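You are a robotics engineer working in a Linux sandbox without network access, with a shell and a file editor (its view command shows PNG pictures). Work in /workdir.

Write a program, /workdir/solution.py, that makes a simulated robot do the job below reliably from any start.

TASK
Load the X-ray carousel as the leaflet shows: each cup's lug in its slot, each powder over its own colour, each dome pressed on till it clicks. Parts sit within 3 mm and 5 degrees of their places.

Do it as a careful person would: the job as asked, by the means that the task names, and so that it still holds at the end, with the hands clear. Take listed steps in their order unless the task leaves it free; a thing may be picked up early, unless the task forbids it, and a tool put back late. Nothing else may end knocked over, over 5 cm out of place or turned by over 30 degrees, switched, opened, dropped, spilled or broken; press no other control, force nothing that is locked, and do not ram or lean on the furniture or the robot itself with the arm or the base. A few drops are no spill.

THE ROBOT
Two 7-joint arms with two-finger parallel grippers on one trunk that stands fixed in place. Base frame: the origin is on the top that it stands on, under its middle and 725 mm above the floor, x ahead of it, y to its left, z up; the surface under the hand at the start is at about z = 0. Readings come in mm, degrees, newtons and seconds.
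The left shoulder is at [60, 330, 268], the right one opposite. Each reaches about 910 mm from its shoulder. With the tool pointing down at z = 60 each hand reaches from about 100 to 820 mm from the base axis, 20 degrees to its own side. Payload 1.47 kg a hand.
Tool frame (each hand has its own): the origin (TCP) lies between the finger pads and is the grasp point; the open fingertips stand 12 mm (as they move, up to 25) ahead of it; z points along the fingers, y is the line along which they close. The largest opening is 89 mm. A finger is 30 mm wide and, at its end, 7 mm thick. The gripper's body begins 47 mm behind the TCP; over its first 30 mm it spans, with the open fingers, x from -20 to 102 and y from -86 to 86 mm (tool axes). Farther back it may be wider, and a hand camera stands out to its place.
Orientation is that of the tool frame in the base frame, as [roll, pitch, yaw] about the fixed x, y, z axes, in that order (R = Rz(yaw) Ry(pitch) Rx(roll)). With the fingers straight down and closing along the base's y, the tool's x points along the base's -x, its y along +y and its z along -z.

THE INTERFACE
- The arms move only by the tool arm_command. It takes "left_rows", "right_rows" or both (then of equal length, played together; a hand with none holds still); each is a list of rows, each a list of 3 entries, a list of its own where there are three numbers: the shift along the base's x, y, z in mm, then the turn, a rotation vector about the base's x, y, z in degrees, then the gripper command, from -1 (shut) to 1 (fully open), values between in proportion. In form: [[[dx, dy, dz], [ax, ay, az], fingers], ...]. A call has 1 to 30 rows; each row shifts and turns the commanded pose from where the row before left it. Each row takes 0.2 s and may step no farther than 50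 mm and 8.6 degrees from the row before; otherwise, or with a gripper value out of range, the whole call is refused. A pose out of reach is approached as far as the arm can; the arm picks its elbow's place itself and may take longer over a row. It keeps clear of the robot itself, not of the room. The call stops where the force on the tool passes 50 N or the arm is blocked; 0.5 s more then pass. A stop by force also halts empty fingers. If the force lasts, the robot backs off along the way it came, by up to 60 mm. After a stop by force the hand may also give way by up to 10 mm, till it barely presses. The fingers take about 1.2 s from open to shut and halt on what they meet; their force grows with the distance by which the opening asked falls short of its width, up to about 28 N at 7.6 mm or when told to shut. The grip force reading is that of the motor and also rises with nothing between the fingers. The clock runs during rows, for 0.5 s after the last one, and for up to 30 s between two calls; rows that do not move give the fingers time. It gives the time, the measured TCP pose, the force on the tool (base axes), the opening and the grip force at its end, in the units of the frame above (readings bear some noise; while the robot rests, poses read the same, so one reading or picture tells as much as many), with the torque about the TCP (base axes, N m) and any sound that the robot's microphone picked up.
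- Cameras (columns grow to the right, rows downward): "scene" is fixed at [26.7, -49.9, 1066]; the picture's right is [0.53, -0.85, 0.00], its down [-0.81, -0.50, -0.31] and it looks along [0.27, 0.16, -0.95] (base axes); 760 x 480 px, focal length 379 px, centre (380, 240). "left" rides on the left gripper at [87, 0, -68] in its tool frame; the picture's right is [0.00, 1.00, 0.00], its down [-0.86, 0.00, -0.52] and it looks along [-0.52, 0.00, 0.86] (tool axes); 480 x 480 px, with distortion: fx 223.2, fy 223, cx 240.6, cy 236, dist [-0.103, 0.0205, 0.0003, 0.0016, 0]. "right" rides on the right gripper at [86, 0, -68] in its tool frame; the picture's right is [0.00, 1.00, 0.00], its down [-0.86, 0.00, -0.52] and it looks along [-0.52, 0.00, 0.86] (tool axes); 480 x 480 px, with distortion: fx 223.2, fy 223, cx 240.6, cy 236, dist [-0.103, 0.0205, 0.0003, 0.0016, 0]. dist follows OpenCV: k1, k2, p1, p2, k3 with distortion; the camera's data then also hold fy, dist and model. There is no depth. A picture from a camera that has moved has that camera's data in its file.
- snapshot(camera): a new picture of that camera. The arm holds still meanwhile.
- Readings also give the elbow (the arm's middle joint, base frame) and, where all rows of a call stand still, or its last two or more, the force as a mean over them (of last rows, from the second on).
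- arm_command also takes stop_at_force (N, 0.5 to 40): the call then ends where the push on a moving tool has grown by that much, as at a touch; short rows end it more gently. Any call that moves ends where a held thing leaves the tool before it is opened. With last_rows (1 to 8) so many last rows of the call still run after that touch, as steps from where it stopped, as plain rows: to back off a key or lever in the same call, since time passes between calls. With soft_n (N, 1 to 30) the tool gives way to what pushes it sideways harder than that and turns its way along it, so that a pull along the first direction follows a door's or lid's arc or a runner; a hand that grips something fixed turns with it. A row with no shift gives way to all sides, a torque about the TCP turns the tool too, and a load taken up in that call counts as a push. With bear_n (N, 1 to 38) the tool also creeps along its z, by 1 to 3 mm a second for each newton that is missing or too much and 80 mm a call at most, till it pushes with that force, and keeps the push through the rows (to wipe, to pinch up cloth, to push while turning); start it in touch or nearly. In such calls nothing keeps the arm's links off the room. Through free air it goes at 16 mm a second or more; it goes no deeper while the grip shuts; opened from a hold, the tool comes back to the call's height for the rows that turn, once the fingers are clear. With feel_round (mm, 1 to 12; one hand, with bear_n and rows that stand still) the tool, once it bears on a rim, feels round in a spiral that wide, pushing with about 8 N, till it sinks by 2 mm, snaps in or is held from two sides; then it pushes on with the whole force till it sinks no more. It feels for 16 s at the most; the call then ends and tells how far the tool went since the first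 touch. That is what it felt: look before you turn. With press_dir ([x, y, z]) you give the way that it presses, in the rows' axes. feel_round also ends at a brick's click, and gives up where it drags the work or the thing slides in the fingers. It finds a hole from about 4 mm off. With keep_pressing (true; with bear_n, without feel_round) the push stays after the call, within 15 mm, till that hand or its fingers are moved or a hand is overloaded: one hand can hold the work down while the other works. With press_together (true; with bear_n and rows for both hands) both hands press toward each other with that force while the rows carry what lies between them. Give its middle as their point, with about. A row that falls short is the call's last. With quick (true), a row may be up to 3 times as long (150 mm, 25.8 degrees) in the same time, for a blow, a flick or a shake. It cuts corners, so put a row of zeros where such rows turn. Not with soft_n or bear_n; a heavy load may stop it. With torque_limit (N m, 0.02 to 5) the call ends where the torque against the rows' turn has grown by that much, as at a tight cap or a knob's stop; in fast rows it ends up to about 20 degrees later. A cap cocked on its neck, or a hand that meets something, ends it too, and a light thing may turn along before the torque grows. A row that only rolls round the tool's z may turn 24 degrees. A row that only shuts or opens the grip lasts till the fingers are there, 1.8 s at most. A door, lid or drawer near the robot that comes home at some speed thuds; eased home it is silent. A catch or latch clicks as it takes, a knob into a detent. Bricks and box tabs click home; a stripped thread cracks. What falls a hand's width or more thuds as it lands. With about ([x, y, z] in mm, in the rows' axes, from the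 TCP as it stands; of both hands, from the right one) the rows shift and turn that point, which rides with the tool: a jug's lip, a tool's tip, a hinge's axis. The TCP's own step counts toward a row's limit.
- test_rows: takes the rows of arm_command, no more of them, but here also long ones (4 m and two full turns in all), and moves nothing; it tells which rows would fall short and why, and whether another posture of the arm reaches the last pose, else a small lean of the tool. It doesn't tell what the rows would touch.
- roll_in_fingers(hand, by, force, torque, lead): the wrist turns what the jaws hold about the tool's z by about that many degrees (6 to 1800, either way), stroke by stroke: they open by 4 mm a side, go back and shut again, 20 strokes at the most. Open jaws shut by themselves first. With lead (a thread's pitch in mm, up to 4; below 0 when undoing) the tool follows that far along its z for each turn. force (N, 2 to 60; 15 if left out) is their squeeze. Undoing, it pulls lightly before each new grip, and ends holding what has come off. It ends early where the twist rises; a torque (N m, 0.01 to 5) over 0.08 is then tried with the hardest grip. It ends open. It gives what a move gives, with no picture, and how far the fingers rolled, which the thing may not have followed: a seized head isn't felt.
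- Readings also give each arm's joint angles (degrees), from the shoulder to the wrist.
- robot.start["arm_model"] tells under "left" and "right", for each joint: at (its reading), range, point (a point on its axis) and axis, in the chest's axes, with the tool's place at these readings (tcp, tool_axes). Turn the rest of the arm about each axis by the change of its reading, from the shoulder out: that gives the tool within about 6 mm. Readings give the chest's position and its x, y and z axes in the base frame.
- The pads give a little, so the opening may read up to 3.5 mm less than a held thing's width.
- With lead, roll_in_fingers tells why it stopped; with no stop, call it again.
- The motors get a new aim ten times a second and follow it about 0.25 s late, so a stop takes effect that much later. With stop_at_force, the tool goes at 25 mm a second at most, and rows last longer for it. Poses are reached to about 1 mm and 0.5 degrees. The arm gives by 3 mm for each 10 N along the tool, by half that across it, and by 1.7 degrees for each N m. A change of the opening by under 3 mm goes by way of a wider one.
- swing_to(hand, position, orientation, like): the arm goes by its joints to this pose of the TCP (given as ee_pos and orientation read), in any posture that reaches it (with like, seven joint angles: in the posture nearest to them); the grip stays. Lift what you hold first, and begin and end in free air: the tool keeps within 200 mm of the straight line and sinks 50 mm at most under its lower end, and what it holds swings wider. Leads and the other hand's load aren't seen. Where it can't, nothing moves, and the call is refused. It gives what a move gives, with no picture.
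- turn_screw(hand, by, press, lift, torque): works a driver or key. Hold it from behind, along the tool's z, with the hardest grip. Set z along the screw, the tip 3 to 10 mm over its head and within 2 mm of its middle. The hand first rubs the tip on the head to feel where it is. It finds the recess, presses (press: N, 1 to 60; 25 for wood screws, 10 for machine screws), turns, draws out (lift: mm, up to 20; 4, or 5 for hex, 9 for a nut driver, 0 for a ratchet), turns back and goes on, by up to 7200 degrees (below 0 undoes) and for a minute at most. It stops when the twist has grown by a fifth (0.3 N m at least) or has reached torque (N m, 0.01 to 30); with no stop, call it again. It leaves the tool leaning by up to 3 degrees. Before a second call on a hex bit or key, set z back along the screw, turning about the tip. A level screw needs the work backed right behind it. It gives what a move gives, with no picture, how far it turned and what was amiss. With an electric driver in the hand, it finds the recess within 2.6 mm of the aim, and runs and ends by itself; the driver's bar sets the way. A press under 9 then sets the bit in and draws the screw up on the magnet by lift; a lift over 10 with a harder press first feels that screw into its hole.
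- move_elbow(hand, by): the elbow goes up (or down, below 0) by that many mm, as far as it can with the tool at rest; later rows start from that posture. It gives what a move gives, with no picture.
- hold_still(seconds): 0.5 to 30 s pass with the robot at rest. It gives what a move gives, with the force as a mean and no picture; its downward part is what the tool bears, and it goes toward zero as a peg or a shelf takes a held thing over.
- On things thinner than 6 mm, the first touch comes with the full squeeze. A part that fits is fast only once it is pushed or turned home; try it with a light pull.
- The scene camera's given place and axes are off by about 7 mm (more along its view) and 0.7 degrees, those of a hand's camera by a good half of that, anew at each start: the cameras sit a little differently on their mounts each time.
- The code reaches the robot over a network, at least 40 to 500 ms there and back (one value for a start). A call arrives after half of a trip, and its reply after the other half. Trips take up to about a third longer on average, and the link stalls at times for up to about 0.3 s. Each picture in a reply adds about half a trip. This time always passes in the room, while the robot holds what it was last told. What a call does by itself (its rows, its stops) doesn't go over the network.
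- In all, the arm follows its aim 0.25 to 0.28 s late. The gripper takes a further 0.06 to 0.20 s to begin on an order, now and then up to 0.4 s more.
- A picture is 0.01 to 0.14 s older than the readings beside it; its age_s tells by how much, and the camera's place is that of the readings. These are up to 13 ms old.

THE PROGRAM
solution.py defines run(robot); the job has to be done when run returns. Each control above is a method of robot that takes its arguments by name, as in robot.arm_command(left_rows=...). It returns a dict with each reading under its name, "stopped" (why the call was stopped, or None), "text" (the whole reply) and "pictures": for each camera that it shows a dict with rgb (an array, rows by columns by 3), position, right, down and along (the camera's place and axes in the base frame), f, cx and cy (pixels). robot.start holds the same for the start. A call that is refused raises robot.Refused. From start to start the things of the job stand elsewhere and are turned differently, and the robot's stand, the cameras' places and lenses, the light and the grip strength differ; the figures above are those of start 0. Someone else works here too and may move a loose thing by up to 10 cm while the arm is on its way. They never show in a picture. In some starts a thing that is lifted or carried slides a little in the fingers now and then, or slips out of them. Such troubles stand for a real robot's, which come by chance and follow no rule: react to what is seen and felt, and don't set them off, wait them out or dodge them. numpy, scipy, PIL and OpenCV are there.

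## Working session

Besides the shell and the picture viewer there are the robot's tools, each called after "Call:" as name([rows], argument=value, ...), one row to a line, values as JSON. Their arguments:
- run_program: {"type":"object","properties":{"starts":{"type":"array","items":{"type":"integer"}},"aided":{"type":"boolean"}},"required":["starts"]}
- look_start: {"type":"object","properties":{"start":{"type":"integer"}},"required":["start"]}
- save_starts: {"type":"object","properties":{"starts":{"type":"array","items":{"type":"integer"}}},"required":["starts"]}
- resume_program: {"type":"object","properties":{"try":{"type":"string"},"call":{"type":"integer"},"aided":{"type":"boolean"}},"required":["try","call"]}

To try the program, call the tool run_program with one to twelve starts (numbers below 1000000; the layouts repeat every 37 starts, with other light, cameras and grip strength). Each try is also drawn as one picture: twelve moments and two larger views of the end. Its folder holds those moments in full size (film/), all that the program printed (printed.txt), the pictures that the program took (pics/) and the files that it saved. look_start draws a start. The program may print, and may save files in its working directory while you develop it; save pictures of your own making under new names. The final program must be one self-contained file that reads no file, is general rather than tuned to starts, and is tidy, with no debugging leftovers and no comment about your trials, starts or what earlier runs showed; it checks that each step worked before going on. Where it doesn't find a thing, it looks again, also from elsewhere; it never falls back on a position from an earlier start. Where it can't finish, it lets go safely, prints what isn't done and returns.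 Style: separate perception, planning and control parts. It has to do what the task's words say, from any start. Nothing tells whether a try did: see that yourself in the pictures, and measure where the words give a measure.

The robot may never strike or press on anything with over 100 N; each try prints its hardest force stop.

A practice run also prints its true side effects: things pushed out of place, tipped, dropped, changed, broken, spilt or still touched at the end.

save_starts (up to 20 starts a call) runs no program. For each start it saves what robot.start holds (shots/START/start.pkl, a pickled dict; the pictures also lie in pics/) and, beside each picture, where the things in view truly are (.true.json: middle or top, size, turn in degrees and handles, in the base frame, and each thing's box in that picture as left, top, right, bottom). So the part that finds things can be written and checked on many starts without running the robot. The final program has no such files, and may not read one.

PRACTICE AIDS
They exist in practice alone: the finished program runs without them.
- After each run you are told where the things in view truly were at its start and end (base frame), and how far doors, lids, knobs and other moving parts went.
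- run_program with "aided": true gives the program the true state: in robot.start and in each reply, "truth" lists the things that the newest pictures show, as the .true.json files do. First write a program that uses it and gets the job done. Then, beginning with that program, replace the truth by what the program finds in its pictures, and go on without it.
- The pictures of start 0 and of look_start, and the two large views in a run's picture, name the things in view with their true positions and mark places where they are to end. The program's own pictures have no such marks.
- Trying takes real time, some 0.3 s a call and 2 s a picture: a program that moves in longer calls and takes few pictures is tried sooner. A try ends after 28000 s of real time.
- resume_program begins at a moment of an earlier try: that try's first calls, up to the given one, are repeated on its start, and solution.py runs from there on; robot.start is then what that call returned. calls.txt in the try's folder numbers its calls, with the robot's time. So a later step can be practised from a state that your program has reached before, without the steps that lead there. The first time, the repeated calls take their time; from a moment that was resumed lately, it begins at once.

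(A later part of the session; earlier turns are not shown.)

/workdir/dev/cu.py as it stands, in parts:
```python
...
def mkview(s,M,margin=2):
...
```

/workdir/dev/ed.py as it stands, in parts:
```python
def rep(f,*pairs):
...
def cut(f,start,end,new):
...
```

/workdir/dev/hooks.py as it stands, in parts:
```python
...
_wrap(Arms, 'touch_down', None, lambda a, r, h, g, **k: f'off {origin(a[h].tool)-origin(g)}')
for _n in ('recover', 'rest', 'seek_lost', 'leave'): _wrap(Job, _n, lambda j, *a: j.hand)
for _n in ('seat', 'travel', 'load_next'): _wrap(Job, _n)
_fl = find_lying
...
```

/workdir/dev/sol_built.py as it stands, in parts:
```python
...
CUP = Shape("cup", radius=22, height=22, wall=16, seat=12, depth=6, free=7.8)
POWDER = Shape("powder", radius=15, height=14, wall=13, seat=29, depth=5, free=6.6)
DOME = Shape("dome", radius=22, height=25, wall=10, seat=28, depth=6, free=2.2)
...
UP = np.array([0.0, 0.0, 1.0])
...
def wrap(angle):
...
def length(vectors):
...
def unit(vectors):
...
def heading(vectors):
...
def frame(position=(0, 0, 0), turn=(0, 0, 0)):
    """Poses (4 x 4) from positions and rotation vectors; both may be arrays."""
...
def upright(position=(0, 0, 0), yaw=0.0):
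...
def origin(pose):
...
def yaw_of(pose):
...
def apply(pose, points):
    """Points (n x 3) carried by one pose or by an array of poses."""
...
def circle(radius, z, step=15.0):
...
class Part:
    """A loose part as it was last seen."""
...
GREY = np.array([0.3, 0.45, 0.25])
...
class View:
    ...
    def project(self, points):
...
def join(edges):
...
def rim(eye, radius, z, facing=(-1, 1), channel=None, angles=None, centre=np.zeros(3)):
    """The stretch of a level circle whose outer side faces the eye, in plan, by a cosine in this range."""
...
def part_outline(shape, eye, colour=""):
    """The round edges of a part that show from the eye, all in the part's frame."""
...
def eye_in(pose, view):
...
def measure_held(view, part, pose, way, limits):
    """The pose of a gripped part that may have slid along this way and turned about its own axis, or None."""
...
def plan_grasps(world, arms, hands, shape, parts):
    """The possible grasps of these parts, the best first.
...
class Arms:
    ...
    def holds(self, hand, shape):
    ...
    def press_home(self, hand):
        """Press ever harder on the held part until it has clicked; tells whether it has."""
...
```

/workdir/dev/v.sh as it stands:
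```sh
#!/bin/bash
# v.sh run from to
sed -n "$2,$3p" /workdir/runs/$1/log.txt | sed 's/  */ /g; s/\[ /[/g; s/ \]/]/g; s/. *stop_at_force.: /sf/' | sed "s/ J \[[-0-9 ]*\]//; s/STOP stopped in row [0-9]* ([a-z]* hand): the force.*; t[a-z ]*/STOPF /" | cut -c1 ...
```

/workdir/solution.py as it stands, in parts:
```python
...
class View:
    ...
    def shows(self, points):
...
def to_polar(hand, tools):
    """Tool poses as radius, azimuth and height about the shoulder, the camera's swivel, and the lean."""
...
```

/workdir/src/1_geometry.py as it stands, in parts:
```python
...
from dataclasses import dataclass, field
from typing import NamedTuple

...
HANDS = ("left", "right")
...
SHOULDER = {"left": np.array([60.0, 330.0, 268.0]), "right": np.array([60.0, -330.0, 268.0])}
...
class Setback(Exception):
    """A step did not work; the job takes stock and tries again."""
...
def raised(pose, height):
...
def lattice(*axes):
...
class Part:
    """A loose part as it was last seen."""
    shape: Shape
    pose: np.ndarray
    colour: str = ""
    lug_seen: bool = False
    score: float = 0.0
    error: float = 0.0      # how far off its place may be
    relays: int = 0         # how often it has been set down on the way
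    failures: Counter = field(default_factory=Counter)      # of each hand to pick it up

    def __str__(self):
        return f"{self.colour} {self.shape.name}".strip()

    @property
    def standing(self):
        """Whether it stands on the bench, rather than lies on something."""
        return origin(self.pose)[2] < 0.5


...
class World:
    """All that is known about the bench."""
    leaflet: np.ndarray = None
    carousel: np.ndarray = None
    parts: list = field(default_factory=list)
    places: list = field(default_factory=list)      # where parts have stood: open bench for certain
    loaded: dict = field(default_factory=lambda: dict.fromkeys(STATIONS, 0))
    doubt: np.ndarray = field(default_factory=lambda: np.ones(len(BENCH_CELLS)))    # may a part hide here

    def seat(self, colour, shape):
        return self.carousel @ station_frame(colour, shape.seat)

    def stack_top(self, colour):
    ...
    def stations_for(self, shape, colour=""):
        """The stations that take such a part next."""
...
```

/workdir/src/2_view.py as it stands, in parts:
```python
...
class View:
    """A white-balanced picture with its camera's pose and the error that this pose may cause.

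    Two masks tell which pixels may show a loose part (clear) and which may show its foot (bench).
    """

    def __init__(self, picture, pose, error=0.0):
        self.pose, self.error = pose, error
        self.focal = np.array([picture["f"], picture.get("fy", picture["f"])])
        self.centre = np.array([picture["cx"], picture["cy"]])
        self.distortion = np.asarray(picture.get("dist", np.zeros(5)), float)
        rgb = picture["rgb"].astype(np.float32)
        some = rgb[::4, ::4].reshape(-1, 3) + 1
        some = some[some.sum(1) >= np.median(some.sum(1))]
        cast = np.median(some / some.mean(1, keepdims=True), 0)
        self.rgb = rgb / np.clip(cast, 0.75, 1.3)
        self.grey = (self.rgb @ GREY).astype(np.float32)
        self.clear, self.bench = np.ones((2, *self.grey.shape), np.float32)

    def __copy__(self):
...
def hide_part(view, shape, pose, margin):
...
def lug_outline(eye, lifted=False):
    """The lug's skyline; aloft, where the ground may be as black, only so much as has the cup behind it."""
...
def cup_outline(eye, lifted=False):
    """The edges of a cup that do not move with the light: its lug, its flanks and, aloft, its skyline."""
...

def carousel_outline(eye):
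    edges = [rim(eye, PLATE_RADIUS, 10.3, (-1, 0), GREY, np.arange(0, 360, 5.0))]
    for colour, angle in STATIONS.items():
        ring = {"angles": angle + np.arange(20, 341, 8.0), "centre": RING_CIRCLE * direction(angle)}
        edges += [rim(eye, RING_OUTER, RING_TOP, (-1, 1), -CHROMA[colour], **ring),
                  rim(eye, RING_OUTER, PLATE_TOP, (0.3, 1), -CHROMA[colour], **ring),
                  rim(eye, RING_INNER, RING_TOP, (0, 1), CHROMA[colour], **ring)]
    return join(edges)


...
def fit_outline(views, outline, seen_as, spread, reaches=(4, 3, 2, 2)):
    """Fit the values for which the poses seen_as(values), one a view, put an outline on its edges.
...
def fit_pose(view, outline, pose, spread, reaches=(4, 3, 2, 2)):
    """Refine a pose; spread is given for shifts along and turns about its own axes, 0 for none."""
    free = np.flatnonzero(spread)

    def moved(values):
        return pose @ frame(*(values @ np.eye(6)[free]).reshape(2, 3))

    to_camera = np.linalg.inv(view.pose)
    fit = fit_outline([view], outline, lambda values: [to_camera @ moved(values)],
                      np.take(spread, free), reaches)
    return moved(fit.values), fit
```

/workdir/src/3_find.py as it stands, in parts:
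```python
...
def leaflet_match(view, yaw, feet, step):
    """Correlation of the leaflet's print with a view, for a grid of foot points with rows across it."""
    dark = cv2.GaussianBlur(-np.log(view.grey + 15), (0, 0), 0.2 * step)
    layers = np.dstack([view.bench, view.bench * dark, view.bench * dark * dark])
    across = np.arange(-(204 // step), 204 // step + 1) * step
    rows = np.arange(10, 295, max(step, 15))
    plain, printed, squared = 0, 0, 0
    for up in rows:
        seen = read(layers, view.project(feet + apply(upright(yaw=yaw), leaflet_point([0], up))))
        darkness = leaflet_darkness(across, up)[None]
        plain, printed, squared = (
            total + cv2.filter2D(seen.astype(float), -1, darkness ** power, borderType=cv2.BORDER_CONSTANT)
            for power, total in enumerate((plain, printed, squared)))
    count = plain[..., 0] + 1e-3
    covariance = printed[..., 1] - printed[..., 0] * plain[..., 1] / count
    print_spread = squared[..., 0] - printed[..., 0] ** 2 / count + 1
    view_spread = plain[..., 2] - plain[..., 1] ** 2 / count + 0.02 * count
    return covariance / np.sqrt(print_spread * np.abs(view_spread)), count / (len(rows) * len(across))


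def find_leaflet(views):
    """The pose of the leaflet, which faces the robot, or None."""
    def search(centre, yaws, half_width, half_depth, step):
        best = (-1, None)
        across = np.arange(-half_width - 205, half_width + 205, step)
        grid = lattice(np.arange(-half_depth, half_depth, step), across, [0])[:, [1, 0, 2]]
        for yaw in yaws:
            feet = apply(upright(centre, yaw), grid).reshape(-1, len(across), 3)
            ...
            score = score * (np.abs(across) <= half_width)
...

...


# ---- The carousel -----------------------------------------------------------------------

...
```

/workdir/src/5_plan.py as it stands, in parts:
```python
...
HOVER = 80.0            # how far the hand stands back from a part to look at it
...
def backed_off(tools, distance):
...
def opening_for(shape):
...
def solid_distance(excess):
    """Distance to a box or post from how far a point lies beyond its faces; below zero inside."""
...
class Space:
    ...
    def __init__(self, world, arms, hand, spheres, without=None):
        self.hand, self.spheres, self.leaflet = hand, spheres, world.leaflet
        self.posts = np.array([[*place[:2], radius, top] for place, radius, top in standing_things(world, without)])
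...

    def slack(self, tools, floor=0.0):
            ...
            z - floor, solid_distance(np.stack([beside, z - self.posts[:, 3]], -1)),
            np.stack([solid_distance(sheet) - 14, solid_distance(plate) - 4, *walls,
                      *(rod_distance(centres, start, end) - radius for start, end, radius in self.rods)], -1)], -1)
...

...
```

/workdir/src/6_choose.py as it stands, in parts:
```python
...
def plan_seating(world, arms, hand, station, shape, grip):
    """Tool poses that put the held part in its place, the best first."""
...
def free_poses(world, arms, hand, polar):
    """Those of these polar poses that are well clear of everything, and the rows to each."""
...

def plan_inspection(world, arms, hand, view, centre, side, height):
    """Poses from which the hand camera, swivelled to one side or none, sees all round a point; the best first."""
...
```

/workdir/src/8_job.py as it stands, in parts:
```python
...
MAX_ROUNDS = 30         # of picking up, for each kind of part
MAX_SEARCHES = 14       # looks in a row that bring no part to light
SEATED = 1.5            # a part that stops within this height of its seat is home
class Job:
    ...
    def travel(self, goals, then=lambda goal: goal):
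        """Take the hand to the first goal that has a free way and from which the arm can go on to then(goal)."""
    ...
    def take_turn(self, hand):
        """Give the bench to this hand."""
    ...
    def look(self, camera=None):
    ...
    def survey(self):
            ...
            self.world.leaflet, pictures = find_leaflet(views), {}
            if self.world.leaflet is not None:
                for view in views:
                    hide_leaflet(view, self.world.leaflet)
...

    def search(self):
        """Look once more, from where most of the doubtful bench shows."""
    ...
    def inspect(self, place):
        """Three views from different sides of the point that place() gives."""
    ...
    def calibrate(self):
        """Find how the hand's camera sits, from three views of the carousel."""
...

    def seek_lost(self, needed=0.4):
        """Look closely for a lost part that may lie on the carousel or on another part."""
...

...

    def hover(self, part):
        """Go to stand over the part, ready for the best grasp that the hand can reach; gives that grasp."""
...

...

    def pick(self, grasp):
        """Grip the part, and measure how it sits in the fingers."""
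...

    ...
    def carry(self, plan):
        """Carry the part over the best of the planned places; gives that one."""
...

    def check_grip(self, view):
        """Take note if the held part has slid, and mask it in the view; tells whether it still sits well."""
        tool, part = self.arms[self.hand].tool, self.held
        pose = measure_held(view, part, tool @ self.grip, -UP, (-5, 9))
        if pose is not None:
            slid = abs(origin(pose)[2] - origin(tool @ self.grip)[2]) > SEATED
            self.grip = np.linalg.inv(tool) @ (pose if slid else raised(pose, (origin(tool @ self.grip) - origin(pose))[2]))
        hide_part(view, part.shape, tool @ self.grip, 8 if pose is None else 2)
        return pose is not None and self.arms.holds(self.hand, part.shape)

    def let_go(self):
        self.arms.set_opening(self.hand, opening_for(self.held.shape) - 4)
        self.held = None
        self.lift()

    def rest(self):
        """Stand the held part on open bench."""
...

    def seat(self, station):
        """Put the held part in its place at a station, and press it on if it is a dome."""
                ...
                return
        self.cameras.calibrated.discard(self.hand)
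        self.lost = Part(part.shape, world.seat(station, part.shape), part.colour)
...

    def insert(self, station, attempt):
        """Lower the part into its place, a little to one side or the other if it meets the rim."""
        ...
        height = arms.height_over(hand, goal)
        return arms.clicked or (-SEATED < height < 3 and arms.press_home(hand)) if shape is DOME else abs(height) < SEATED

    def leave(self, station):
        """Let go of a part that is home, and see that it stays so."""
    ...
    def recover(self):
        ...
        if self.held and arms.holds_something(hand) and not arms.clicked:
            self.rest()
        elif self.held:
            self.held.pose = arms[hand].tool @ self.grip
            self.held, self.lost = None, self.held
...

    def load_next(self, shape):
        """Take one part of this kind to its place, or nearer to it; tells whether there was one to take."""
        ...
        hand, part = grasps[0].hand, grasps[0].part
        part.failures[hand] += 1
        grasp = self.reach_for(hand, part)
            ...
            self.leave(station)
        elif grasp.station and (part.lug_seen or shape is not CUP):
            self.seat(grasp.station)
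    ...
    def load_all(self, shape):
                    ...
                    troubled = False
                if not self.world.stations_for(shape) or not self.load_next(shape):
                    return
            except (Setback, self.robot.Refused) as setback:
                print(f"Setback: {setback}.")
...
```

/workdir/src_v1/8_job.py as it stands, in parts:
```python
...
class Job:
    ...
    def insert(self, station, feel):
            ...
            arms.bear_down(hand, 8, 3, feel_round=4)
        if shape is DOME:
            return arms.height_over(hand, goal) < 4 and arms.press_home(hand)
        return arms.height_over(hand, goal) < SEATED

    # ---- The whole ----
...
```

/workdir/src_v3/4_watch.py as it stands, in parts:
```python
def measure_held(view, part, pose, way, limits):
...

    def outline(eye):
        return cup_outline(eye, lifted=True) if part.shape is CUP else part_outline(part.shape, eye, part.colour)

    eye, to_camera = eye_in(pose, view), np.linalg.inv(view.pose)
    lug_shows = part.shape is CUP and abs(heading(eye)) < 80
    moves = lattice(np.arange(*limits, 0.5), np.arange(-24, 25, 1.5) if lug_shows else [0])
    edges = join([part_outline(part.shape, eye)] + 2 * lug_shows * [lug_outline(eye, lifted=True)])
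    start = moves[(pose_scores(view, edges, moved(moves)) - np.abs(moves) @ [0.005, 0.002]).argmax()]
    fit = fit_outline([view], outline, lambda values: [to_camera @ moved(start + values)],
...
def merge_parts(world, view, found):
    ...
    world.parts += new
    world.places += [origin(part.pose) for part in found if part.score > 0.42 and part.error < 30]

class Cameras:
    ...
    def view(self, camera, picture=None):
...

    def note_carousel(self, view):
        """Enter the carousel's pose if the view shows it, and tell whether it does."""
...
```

```bash
cd /workdir/dev && cat > k18.py <<'EOF'
from cu import *
D=[d for d in pickle.load(open('held.pkl','rb')) if d['shape']=='dome' and d['tilt']<2]
for d in D: d['v']=mkview(d['s'],d['s']['mount'])
old=S.part_outline
A5=np.arange(0,360,5.)
VAR={'old':lambda e:old(DOME,e),
 'foot':lambda e:join([rim(e,21.8,.4,(.3,1),GREY,A5)]),
 'foot+top':lambda e:join([rim(e,21.8,.4,(.3,1),GREY,A5),rim(e,21.75,10,(.3,1),-GREY)]),
 'foot+2':lambda e:join([rim(e,21.8,.4,(.3,1),GREY,A5),rim(e,21.75,10,(.3,1),-GREY),rim(e,19.75,10,(.3,1),-GREY)]),
 'old+top':lambda e:join([old(DOME,e),rim(e,21.75,10,(.3,1),-GREY)]),
 'all':lambda e:join([rim(e,21.8,.4,(.3,1),GREY,np.arange(0,360,3.)),rim(e,21.75,10,(.3,1),-GREY),rim(e,19.75,10,(.1,1),-GREY),rim(e, 21.6, 9.4, (-1, 0), GREY)]),
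}
for name,f in VAR.items():
    S.part_outline=lambda sh,e,c='':f(e); rng=np.random.default_rng(0); E={'pick':[],'seat':[],'chain':[]}; last=None
    for d in D:
        v=d['v']; part=Part(DOME,d['true'])
        way=unit(v.tool[:3,0]*[1,1,0]) if d['tag']=='pick' else -UP
        P=S.measure_held(v,part,frame(way*rng.uniform(-4,4))@d['true'],way,(-10,10))
        E[d['tag']].append(np.nan if P is None else (origin(P)-origin(d['true']))@way)
        if d['tag']=='pick': last=P is not None and (d['run'],d['i'],np.linalg.inv(v.tool)@P,np.linalg.inv(v.tool)@d['true'])
        elif last and last[:2]==(d['run'],d['i']-1) and length(origin(v.tool@last[3])-origin(d['true']))<1.6:
            P=S.measure_held(v,part,v.tool@last[2],way,(-10,10)); E['chain'].append(np.nan if P is None else (origin(P)-origin(v.tool@last[2]))@way)
    print(name,*[f"| {k} n{len(e)} none {np.isnan(e).sum()} med {np.nanmedian(e):.2f} mad {np.nanmedian(abs(e-np.nanmedian(e))):.2f} out {(abs(np.array(e))>(1.2 if k=='chain' else 2)).sum()}" for k,e in E.items()])
EOF
python3 k18.py
```

```text
old | pick n92 none 1 med -0.00 mad 0.50 out 8 | seat n117 none 0 med -0.33 mad 0.50 out 25 | chain n86 none 0 med -0.03 mad 0.13 out 17
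foot | pick n92 none 0 med 0.18 mad 0.40 out 2 | seat n117 none 0 med -0.08 mad 0.43 out 7 | chain n87 none 0 med -0.11 mad 0.08 out 1
foot+top | pick n92 none 0 med 0.19 mad 0.38 out 2 | seat n117 none 2 med -0.16 mad 0.51 out 13 | chain n87 none 2 med -0.09 mad 0.07 out 7
foot+2 | pick n92 none 0 med 0.16 mad 0.39 out 2 | seat n117 none 0 med -0.14 mad 0.46 out 7 | chain n87 none 0 med -0.11 mad 0.09 out 0
old+top | pick n92 none 0 med 0.02 mad 0.39 out 2 | seat n117 none 1 med -0.38 mad 0.41 out 16 | chain n87 none 1 med -0.05 mad 0.08 out 9
all | pick n92 none 0 med 0.17 mad 0.39 out 2 | seat n117 none 1 med -0.06 mad 0.42 out 4 | chain n87 none 0 med -0.07 mad 0.06 out 0
```

```bash
cd /workdir/dev && cat > k19.py <<'EOF'
from cu import *
A=[d for d in pickle.load(open('held.pkl','rb')) if d['tilt']<2]
def ev(sh,verbose=False):
    D=[d for d in A if d['shape']==sh.name]; rng=np.random.default_rng(0); E={'pick':[],'seat':[],'chain':[]}; last=None
    for d in D:
        v=d.setdefault('v',None) or mkview(d['s'],d['s']['mount']); d['v']=v; part=Part(sh,d['true'],d['kind'] if sh is POWDER else '')
        way=unit(v.tool[:3,0]*[1,1,0]) if d['tag']=='pick' else -UP
        df=lambda P,Q:[np.nan]*2 if P is None else [(origin(P)-origin(Q))@way,wrap(yaw_of(P)-yaw_of(Q))]
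        P=S.measure_held(v,part,frame(way*rng.uniform(-4,4))@d['true']@upright(yaw=rng.uniform(-4,4)*(sh is CUP)),way,(-10,10))
        E[d['tag']].append(df(P,d['true'])+[heading(eye_in(d['true'],v))])
        if d['tag']=='pick': last=P is not None and (d['run'],d['i'],np.linalg.inv(v.tool)@P,np.linalg.inv(v.tool)@d['true'])
        elif last and last[:2]==(d['run'],d['i']-1) and length(origin(v.tool@last[3])-origin(d['true']))<1.6:
            P=S.measure_held(v,part,v.tool@last[2],way,(-10,10)); E['chain'].append(df(P,v.tool@last[2])+[heading(eye_in(d['true'],v))])
    for k,e in E.items():
        e=np.array(e); e=e[(abs(e[:,2])<70)|(sh is not CUP)]; a=e[:,2]; e=e[:,:2]; print(sh.name,k,len(e),'none',np.isnan(e[:,0]).sum(),'med',np.nanmedian(e,0),'sd',np.nanstd(e,0),'out',(abs(e)>[1.2 if k=='chain' else 2,2]).sum(0))
        if sh is CUP: print('   by angle',[(lo,round(float(np.nanmean(e[(a>=lo)&(a<lo+20),1])),1),int(((a>=lo)&(a<lo+20)).sum())) for lo in range(-65,60,20) if ((a>=lo)&(a<lo+20)).any()])
if __name__=='__main__': ev(POWDER); ev(CUP)
EOF
python3 k19.py
```

```text
Traceback (most recent call last):
  File "/workdir/dev/k19.py", line 17, in <module>
    if __name__=='__main__': ev(POWDER); ev(CUP)
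                             ~~^^^^^^^^
  File "/workdir/dev/k19.py", line 10, in ev
    E[d['tag']].append(df(P,d['true'])+[heading(eye_in(d['true'],v))])
    ~^^^^^^^^^^
KeyError: 'rest'
```

```bash
cd /workdir/dev && sed -i "s/if d\['tilt'\]<2\]/if d['tilt']<2 and d['tag']!='rest']/" k19.py && python3 k19.py
```

```text
powder pick 85 none 0 med [0.04 0.  ] sd [1.26 0.  ] out [4 0]
powder seat 78 none 0 med [-0.02 -0.  ] sd [0.81 0.  ] out [3 0]
powder chain 78 none 0 med [-0.01 -0.  ] sd [0.07 0.  ] out [0 0]
cup pick 102 none 0 med [ 0.29 -0.12] sd [0.51 1.29] out [ 0 10]
   by angle [(-65, 0.1, 6), (-45, -0.1, 10), (-25, 0.3, 34), (-5, -0.6, 27), (15, -0.3, 17), (35, 0.3, 7), (55, 0.4, 1)]
cup seat 113 none 0 med [ 0.56 -0.36] sd [0.93 1.35] out [ 8 21]
   by angle [(-65, -0.2, 8), (-45, 0.5, 10), (-25, -0.1, 39), (-5, -0.5, 32), (15, -1.0, 18), (35, -0.3, 6)]
cup chain 91 none 0 med [-0.04  0.  ] sd [0.41 0.91] out [2 5]
   by angle [(-65, -0.1, 6), (-45, 0.3, 9), (-25, -0.2, 30), (-5, -0.3, 26), (15, 0.1, 15), (35, 0.0, 5)]
```

```bash
cd /workdir/dev && cat > k20.py <<'EOF'
from k19 import *
ims=[]
for d in A:
    if d['shape']!='powder' or d['tag']!='pick': continue
    v=mkview(d['s'],d['s']['mount']); part=Part(POWDER,d['true'],d['kind']); way=unit(v.tool[:3,0]*[1,1,0])
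    P=measure_held(v,part,d['true'],way,(-12,12)); e=(origin(P)-origin(d['true']))@way
    if abs(e)>1.4:
        print(d['run'],d['i'],d['kind'],round(e,1)); half=44;k=3
        c=v.project(apply(d['true'],np.array([[0,0,10.]])))[0].round().astype(int)
        im=cv2.resize(np.clip(v.rgb,0,255)[c[1]-half:c[1]+half,c[0]-half:c[0]+half],None,fx=k,fy=k,interpolation=cv2.INTER_CUBIC).clip(0,255).astype(np.uint8)
        for p in v.project(apply(P,part_outline(POWDER,eye_in(P,v)).points)): cv2.circle(im,tuple(((p-c+half+.5)*k-.5).round().astype(int).tolist()),0,(255,0,255),2)
        ims.append(im)
cv2.imwrite('/workdir/m.png',np.hstack(ims[:4])[...,::-1])
EOF
python3 k20.py
```

```text
016_start114 31 green -1.7
016_start114 35 blue -1.8
016_start114 39 yellow -1.8
016_start114 43 red -10.2
016_start114 46 red -2.1
016_start132 48 red -1.5
016_start132 52 green -2.3
017_start150 40 yellow -1.4
017_start165 63 red -1.7
017_start168 39 green -2.2
```

View /workdir/m.png

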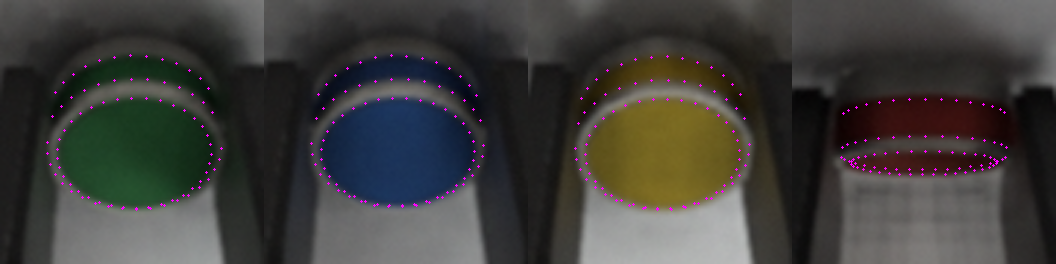

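```bash
cd /workdir && cat > dev/x.py <<'EOF'
import sys; sys.path.insert(0,'/workdir/dev')
from ed import *
rep('1_geometry.py',
"""    relays: int = 0 ""","""    examined: bool = False
    relays: int = 0 """,
"""    leaflet: np.ndarray = None
""","""    leaflet: np.ndarray = None
    leaflet_error: float = 14.0
""")
rep('2_view.py',
"""    Two masks tell which pixels may show a loose part (clear) and which may show its foot (bench).
""","""    Masks tell which pixels may show a loose part (clear), its foot (bench) or the leaflet (backdrop).
""",
"""        self.clear, self.bench = np.ones((2, *self.grey.shape), np.float32)
""","""        self.clear, self.bench, self.backdrop = np.ones((3, *self.grey.shape), np.float32)
""",
"""def carousel_outline(eye):
""",'''def held_outline(part, eye):
    """The edges of a part in the fingers that show against any ground."""
    if part.shape is DOME:
        return join([rim(eye, 21.8, 0.4, (0.3, 1), GREY, np.arange(0, 360, 3.0)), rim(eye, 21.6, 9.4, (-1, 0), GREY),
                     rim(eye, 21.75, 10.0, (0.3, 1), -GREY), rim(eye, 19.75, 10.0, (0.1, 1), -GREY)])
    return cup_outline(eye, lifted=True) if part.shape is CUP else part_outline(POWDER, eye, part.colour)


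def carousel_outline(eye):
''')
rep('3_find.py',
"np.dstack([view.bench, view.bench * dark, view.bench * dark * dark])","view.backdrop[..., None] * np.dstack([np.ones_like(dark), dark, dark * dark])")
cut('3_find.py','def find_leaflet(','# ---- The carousel','''def best_leaflet(views, guess, turns, half_width, half_depth, step):
    """How well the views show the leaflet at the best pose around a guess, and that pose."""
    best = (-1, None)
    across = np.arange(-half_width - 205, half_width + 205, step)
    grid = lattice(np.arange(-half_depth, half_depth, step), across, [0])[:, [1, 0, 2]]
    for yaw in yaw_of(guess) + turns:
        feet = apply(upright(origin(guess), yaw), grid).reshape(-1, len(across), 3)
        matches = (leaflet_match(view, yaw, feet, step) for view in views)
        score = sum(correlation ** 3 * shown for correlation, shown in matches) * (np.abs(across) <= half_width)
        if score.max() > best[0]:
            best = score.max(), upright(feet.reshape(-1, 3)[score.argmax()], yaw)
    return best


def find_leaflet(views):
    """The pose of the leaflet, which faces the robot, or None."""
    _, pose = best_leaflet(views, upright([480, 0, 0], -90), np.arange(-66, 67, 6), 520, 260, 13)
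    score, pose = best_leaflet(views, pose, np.arange(-5, 5.1, 1.25), 24, 24, 4)
    return pose if score > 0.15 else None


''')
cut('4_watch.py','    def outline(eye):\n        return cup_outline','    eye, to_camera','')
rep('4_watch.py',
"""    edges = join([part_outline(part.shape, eye)] + 2 * lug_shows * [lug_outline(eye, lifted=True)])
""","""    body = held_outline(part, eye) if part.shape is DOME else part_outline(part.shape, eye)
    edges = join([body] + 2 * lug_shows * [lug_outline(eye, lifted=True)])
""",
"fit_outline([view], outline, lambda","fit_outline([view], partial(held_outline, part), lambda",
"""        if self.world.leaflet is not None:
            hide_leaflet""","""        view.backdrop = view.bench.copy()
        if self.world.leaflet is not None:
            hide_leaflet""",
"""    def note_carousel(self, view):""",'''    def note_leaflet(self, views):
        """Enter a closer measure of the leaflet's pose, if these views show enough of it."""
        score, pose = best_leaflet(views, self.world.leaflet, np.arange(-6, 6.1, 1.0), 28, 28, 4)
        if score > 0.1:
            self.world.leaflet, self.world.leaflet_error = pose, 7.0

    def note_carousel(self, view):''',
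"if part.score > 0.42 and part.error < 30]","if (part.score > 0.42 or part.lug_seen) and part.error < 30]")
rep('1_geometry.py',"from typing import","from functools import partial\nfrom typing import")
rep('5_plan.py',"solid_distance(sheet) - 14,","solid_distance(sheet) - self.leaflet_error,",
"self.hand, self.spheres, self.leaflet = hand, spheres, world.leaflet","self.hand, self.spheres = hand, spheres\n        self.leaflet, self.leaflet_error = world.leaflet, world.leaflet_error")
cut('8_job.py','    def hover(self, part):','    def pick(self','''    def hover(self, part, anew):
        """Go to stand over the part, ready for the best grasp that the hand can reach; gives that grasp.

        Anew, grasps come first that show the part from another side.
        """
        grasps = plan_grasps(self.world, self.arms, [self.hand], part.shape, [part])
        yaw = yaw_of(self.arms[self.hand].tool)
        grasps.sort(key=lambda grasp: anew and abs(wrap(yaw_of(grasp.tool) - yaw)) < 50)
        return grasps[self.travel([backed_off(grasp.tool, HOVER) for grasp in grasps],
                                  lambda goal: backed_off(goal, -HOVER))]

    def reach_for(self, hand, part):
        """Bring the hand over the part and look closely; gives the grasp to take."""
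        self.take_turn(hand)
        self.calibrate()
        self.arms.openings[hand] = opening_for(part.shape)
        measured, misses = not part.standing, 0
        for count in range(6):
            if part not in self.world.parts:
                raise Setback(f"a {part} is not where it was seen")
            grasp = self.hover(part, anew=count > 0 and not measured)
            if measured:
                return grasp
            before = part.pose
            self.look()
            lug_wanted = part.shape is CUP and grasp.station and not part.lug_seen and count < 3
            measured = part.pose is not before and part.error < 2 and not lug_wanted
            misses += part.pose is before
            if misses == 3 and part in self.world.parts:
                self.world.parts.remove(part)
        raise Setback(f"a {part} cannot be measured")

''')
rep('8_job.py',
"""    def seek_lost(self""",'''    def examine(self, part):
        """Look closely at a part that seems out of reach, and at the leaflet, which may be what is in the way."""
        part.examined = True
        self.take_turn(min(HANDS, key=lambda hand: abs(length(origin(part.pose) - SHOULDER[hand]) - 480)))
        self.calibrate()
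        self.cameras.note_leaflet(self.inspect(lambda: origin(part.pose)))

    def seek_lost(self''')
cut('8_job.py','    def check_grip(','    def let_go(','''    def check_grip(self, view):
        """Take note if the held part has slid, and mask it in the view; tells whether it still sits well."""
        tool, part = self.arms[self.hand].tool, self.held
        pose = measure_held(view, part, tool @ self.grip, UP, (-9, 9))
        if pose is None:
            hide_part(view, part.shape, tool @ self.grip, 8)
            return False
        rise = (origin(pose) - origin(tool @ self.grip))[2]
        self.grip = np.linalg.inv(tool) @ (pose if abs(rise) > SEATED else raised(pose, -rise))
        hide_part(view, part.shape, tool @ self.grip, 2)
        return rise < SEATED and self.arms.holds(self.hand, part.shape)

''')
rep('8_job.py',
"""        return arms.clicked or (-SEATED < height < 3 and arms.press_home(hand)) if shape is DOME else abs(height) < SEATED
""","""        if shape is DOME:
            return arms.clicked or (height < 3.6 and arms.press_home(hand))
        return abs(height) < SEATED
""")
cut('8_job.py','    def load_next(','        part.failures[hand] += 1','''    def choose(self, shape):
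        """The best grasp of a part of this kind, after as many looks as it takes; None if there is none.

        A part that has often failed to be picked up is only taken when another look has shown nothing better.
        """
        world = self.world
        for count in range(MAX_SEARCHES):
            hands = sorted(HANDS, key=lambda hand: hand != self.hand)
            wanted = self.wanted(shape) if world.carousel is not None else []
            grasps = wanted and plan_grasps(world, self.arms, hands, shape, wanted)
            if grasps and (count or grasps[0].part.failures.total() < 2):
                return grasps[0]
            unexamined = [part for part in wanted if not part.examined]
            if count % 2 and unexamined:
                self.examine(max(unexamined, key=lambda part: part.score))
            elif count % 6 == 4 and world.carousel is not None:
                self.lost = Part(shape, world.carousel, world.stations_for(shape)[0] if shape is POWDER else "")
                self.seek_lost(needed=0.22)
            else:
                self.search()
        return None

    def load(self, hand, part):
        """Take a part to its place, or nearer to it."""
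''')
rep('8_job.py',"part.lug_seen or shape is not CUP):","part.lug_seen or part.shape is not CUP):",
"""            self.rest()
        return True
""","""            self.rest()
""",
"""                if not self.world.stations_for(shape) or not self.load_next(shape):
                    return
""","""                grasp = self.world.stations_for(shape) and self.choose(shape)
                if not grasp:
                    return
                self.load(grasp.hand, grasp.part)
""","MAX_SEARCHES = 14 ","MAX_SEARCHES = 20 ")
EOF
python3 dev/x.py; sed -i "s/'travel', 'load_next'/'travel', 'choose', 'load'/; s/'seek_lost', 'leave'): _wrap(Job, _n, lambda j, \*a: j.hand)/'seek_lost', 'leave', 'examine'): _wrap(Job, _n, lambda j, *a, **k: j.hand)/" dev/hooks.py; dev/mk.sh; python3 --version; dev/st.sh 017 6 | grep -v "does not go\|cannot be meas"
```

```text
2030 solution.py
Python 3.13.15
== 017_start150  t867. The carousel is loaded.
625:pick the left hand did not get hold of the dome
== 017_start152  t1324. The carousel is loaded.
73:reach_for a cup is not where it was seen
124:reach_for a cup is not where it was seen
134:travel the right hand fell short
158:travel (left hand): the held thing left the tool
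331:travel (right hand): the held thing left the tool
== 017_start157  t464. The carousel is loaded.
93:reach_for a cup is not where it was seen
109:travel (left hand): the arm was blocked (arm near the robot's body)
== 017_start165  t587. The carousel is loaded.
14:calibrate the views of the carousel do not agree
113:reach_for a cup is not where it was seen
170:seat the carousel is not where it was
206:seat the carousel is not where it was
236:seat the carousel is not where it was
== 017_start166  t849. Not done: the powder at red, the dome at red, the cup at blue, the powder at blue, the dome at blue,
12:calibrate the views of the carousel do not agree
217:reach_for a cup is not where it was seen
== 017_start168  t688. The carousel is loaded.
== 017_start170  t526. Not done: the dome at red, the dome at blue, the powder at yellow, the dome at yellow, the dome at g
198:pick the left hand did not get hold of the yellow powder
== 017_start174  t705. The carousel is loaded.
73:pick the right hand did not get hold of the cup
131:reach_for a cup is not where it was seen
142:reach_for a cup is not where it was seen
159:reach_for a cup is not where it was seen
== 017_start175  t385. The carousel is loaded.
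== 017_start178  t550. The carousel is loaded.
46:pick the left hand did not get hold of the cup
261:travel (left hand): the held thing left the tool
== 017_start180  t394. The carousel is loaded.
170:travel (left hand): the held thing left the tool
== 017_start184  t484. The carousel is loaded.
47:pick the left hand did not get hold of the cup
88:reach_for a cup is not where it was seen
```

```bash
cd /workdir && sed -n '125,134p' runs/017_start152/log.txt | cut -c1-210; echo; sed -n '97,116p' runs/017_start157/log.txt | cut -c1-250; echo; dev/v.sh 017_start165 160 170 170;  dev/v.sh 017_start165 200 206 170; dev/v.sh 017_start165 231 236 170
```

```text
recover right
   #101 t198.6 arm_c r n2  [ 368.  -514.5  112.9] [ 179.8    0.1 -113.3] F [0.1 0.2 0.4] gap 88.9 J [  8 -13 -40 149 -12  42  92]   
   #102 snap 27 right
reach_for =========== right cup [113.5 218.2   0. ] yaw 50.3 tilt 0.0 real 347 | d[249,18]e3s10 d[234,-99]e5s9 d[365,-428]e2s10 d[612,-535]e5s10 rp[584,-432]e5s8 gp[360,-534]e1s9 yp[569,-339]e1s8 bp[636,-409]e6
calibrate right
  calibrate -> [ 90.7   1.1 -75.8] [ 467.3 -240.7    0. ] yaw -98.9 tilt 0.0
   #104 t207.6 arm_c r n30  [161.5 151.3 113.2] [179.8 -17.2  36.5] F [-0.3  1.   0.4] gap 57.6 J [ 62   8  19 132 -29  31  68]   
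   #105 t209.0 arm_c r n5  [107.6 192.  112.6] [-179.9  -18.    48.4] F [-0.1 -0.2 -0.4] gap 57.6 J [ 70  12  17 127 -30  30  63]   
   #106 t209.9 arm_c r n4  [107.8 191.8 113.4] [-179.8  -18.1   48.3] F [ 0.7  0.8 -0.5] gap 57.6 J [ 70  12  17 127 -30  30  63]   
SETBACK in travel the right hand fell short

reach_for =========== left cup [  49.6 -218.     0. ] yaw 179.3 tilt 0.0 real 206 | d[513,-344]e17s9 bp[450,-248]e1s9 gp[578,-491]e17s7 rp[709,-497]e21s8 d[333,-390]e3s9 yp[444,-552]e16s6 d[101,214]e10s5 d[153,120]e5s7 c[50,-218]e1s7L
calibrate left
  calibrate -> [ 86.7  -0.5 -68.5] [ 284.6 -201.2    0. ] yaw 175.9 tilt 0.0
   #74 TEST left hand would fall short: row 4 (row 4: the arm would meet the robot's body; short by 43.0 mm and 0.0 degrees; no clear posture reaches the last pose from here)
   #75 TEST left hand would fall short: row 16 (row 16: the arm would meet the robot's body; short by 52.0 mm and 0.0 degrees; no clear posture reaches the last pose from here)
   #76 TEST left hand would fall short: row 15 (row 15: the arm would meet the robot's body; short by 35.0 mm and 0.0 degrees; no clear posture reaches the last pose from here)
   #78 t133.7 arm_c l n11  [  58.5 -164.3  100.3] [-180.   -36.2 -100.6] F [-0.8  0.9  0.2] gap 58.1 J [ 31  18  66 147  42 -16 -54]   
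   #79 t135.3 move_ l n0  [  58.4 -163.7  100.1] [-180.   -36.2 -100.6] F [-0.6 -0.8  0.9] gap 58.1 J [ 38  13  49 151  -1 -14 -16]   
   #80 snap 17 left
   #81 TEST left hand would fall short: row 8 (row 8: the arm would meet the robot's body; short by 10.0 mm and 0.0 degrees; no clear posture reaches the last pose from here; it does with the tool turned by [-12.0, -7.0, 6.0] degrees about the base a
   #82 TEST left hand would fall short: row 9 (row 9: the arm would meet the robot's body; short by 25.0 mm and 0.0 degrees; no clear posture reaches the last pose from here; it does with the tool turned by [-13.0, -5.0, 6.0] degrees about the base a
   #84 t138.8 arm_c l n4  [  53.5 -163.9   98.2] [179.5 -36.1 -94. ] F [0.4 0.4 0.5] gap 58.1 J [ 58  11  35 151  12 -16 -17] STOP stopped in row 3 (left hand): the arm was blocked (arm near the robot's body); the command  
SETBACK in travel stopped in row 3 (left hand): the arm was blocked (arm near the robot's body)
recover left
   #85 t140.1 arm_c l n3  [  54.  -159.2  104.6] [180.  -36.1 -94.4] F [-0.9  0.4 -0.8] gap 58.1 J [ 56   9  37 152  11 -15 -16]   
   #86 t141.7 arm_c l n2  [  54.  -159.3  104.6] [180.  -36.1 -94.4] F [ 0.   0.2 -0.3] gap 88.9 J [ 56   9  37 152  11 -15 -16]   
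   #87 snap 18 left
reach_for =========== right cup [  50.3 -217.5    0. ] yaw -180.0 tilt 0.0 real 261 | d[513,-344]e17s9 bp[450,-248]e1s9 gp[578,-491]e17s7 rp[709,-497]e21s8 d[333,-390]e3s9 yp[444,-552]e16s6 d[101,214]e10s5 d[153,120]e5s7 c[50,-218]e1s7L
   #89 t148.4 arm_c l n20  [316.4 283.7 300.7] [179.9   0.  -99.8] F [-0.5  0.2 -0.6] gap 88.9 J [-90  74 140 137 -40 108 -38]   
   #90 t150.3 move_ l n0  [316.6 283.3 300.8] [179.9   0.1 -99.9] F [-0.6  0.2  0. ] gap 88.9 J [-156   44  171  141   -6   83  -82]   

 #132 t224.0 arm_c r n2 [274.3 175.1 34.3] [179.8 -18. -10.7] F [-0.6 -0.4 0.4] gap 42.9 
 #133 snap 29 right
 pick -> [-9.95, 0.0, 32.83] pitch 18.0 spin -10.2
 #134 t225.7 arm_c r n5 [259.7 178.1 81.9] [-179.9 -18. -10.7] F [-0.9 -0.4 -1.] gap 42.9 HELD d[0.7 -0.2 -0.2] yaw -0 tilt 0
 #136 t232.5 arm_c r n30 [113.9 10.7 84.4] [-179.6 -17.9 -166.9] F [-0.3 0.2 -0.7] gap 42.9 HELD d[0.5 0.3 0.3] yaw 0 tilt 1
 #137 t233.7 arm_c r n3 [114.7 -20.1 83.1] [-179.8 -18. -164.1] F [-0.9 -1. -0.8] gap 42.9 HELD d[0.5 0.2 -0.1] yaw 0 tilt 0
 #138 t235.3 move_ r n0 [114.6 -20.2 83.] [-179.8 -18. -164.1] F [0.7 1.1 -0.8] gap 42.9 HELD d[0.4 0.3 -0.2] yaw 0 tilt 0
 #139 snap 30 right
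 check_grip -> True [-9.95, 0.0, 32.83] pitch 18.0 spin -13.4| TRUE sample cup err [0.4 -0.3 0.7] yaw -154.0 tilt 0
 #140 snap 31 scene
SETBACK in seat the carousel is not where it was
 pick -> [-10.39, -0.0, 33.63] pitch 18.1 spin -10.1
 #167 t280.2 arm_c r n5 [165.6 -174.2 83.] [-179.8 -18. -174.6] F [0.6 0.2 -0.6] gap 43.5 HELD d[0.2 0.4 -0.1] yaw -0 tilt 0
 #169 t282.6 arm_c r n8 [113.1 -20.5 83.6] [179.8 -18.1 -164.] F [-0.8 0.4 -0.1] gap 43.5 HELD d[0.9 0.6 -0.3] yaw 0 tilt 0
 #170 snap 36 right
 check_grip -> True [-10.39, -0.0, 33.63] pitch 18.1 spin -10.1| TRUE sample cup err [0.9 -0.3 0.4] yaw -154.0 tilt 0
 #171 snap 37 scene
SETBACK in seat the carousel is not where it was
 #191 t309.2 arm_c r n5 [168.7 -173.8 83.] [-179.8 -17.8 -174.9] F [0.3 0.2 -1.3] gap 43.1 HELD d[0.3 0. 0.2] yaw 0 tilt 0
 #193 t311.7 arm_c r n9 [115.2 -19.4 83.4] [179.9 -17.9 -164.2] F [-0.5 -0.2 -1.3] gap 43.1 HELD d[1. 0.5 -0.2] yaw 1 tilt 0
 #194 snap 42 right
 check_grip -> True [-10.15, -0.0, 33.4] pitch 17.8 spin -10.1| TRUE sample cup err [1. 0.7 0.5] yaw -154.0 tilt 0
 #195 snap 43 scene
SETBACK in seat the carousel is not where it was
```

```bash
cd /workdir && cat > dev/x.py <<'EOF'
import sys; sys.path.insert(0,'/workdir/dev')
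from ed import *
cut('8_job.py','    def seat(self','        self.cameras.calibrated.discard','''    def sight_carousel(self):
        """Measure the held part and the carousel in one picture; tells whether enough of the carousel shows."""
        view = self.cameras.view(self.hand)
        if not self.check_grip(view):
            raise Setback(f"the {self.held} no longer sits well in the fingers")
        return self.cameras.note_carousel(view)

    def seat(self, station):
        """Put the held part in its place at a station, and press it on if it is a dome."""
        def plan():
            return plan_seating(world, self.arms, self.hand, station, part.shape, self.grip)

        part, world = self.held, self.world
        for attempt in range(3):
            self.carry(plan)
            expected = world.seat(station, part.shape)
            if not self.sight_carousel():
                self.cameras.note_carousel(self.cameras.view("scene"))
                self.travel(plan_overview(world, self.arms, self.hand, self.cameras.mounts[self.hand]))
                if not self.sight_carousel():
                    raise Setback("the carousel is not where it was")
                self.carry(plan)
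            elif length(origin(world.seat(station, part.shape)) - origin(expected)) > 8:
                continue
            if self.insert(station, attempt):
                self.leave(station)
                return
''')
rep('6_choose.py','def plan_inspection(','''def plan_overview(world, arms, hand, mount):
    """Poses that bring the hand's camera over the carousel without turning the tool, the best first."""
    tool = arms[hand].tool
    shift = (origin(world.carousel) - origin(tool @ mount)) * [1, 1, 0]
    tools = frame(lattice([1, 0.7, 0.4, 0], [30, 80, 130]) @ [shift, UP]) @ tool
    return free_poses(world, arms, hand, to_polar(hand, tools))[0]


def plan_inspection(''')
EOF
python3 dev/x.py; dev/mk.sh; python3 -m pyflakes solution.py 2>&1 | head
```

```text
2051 solution.py
python3.13: No module named pyflakes
```

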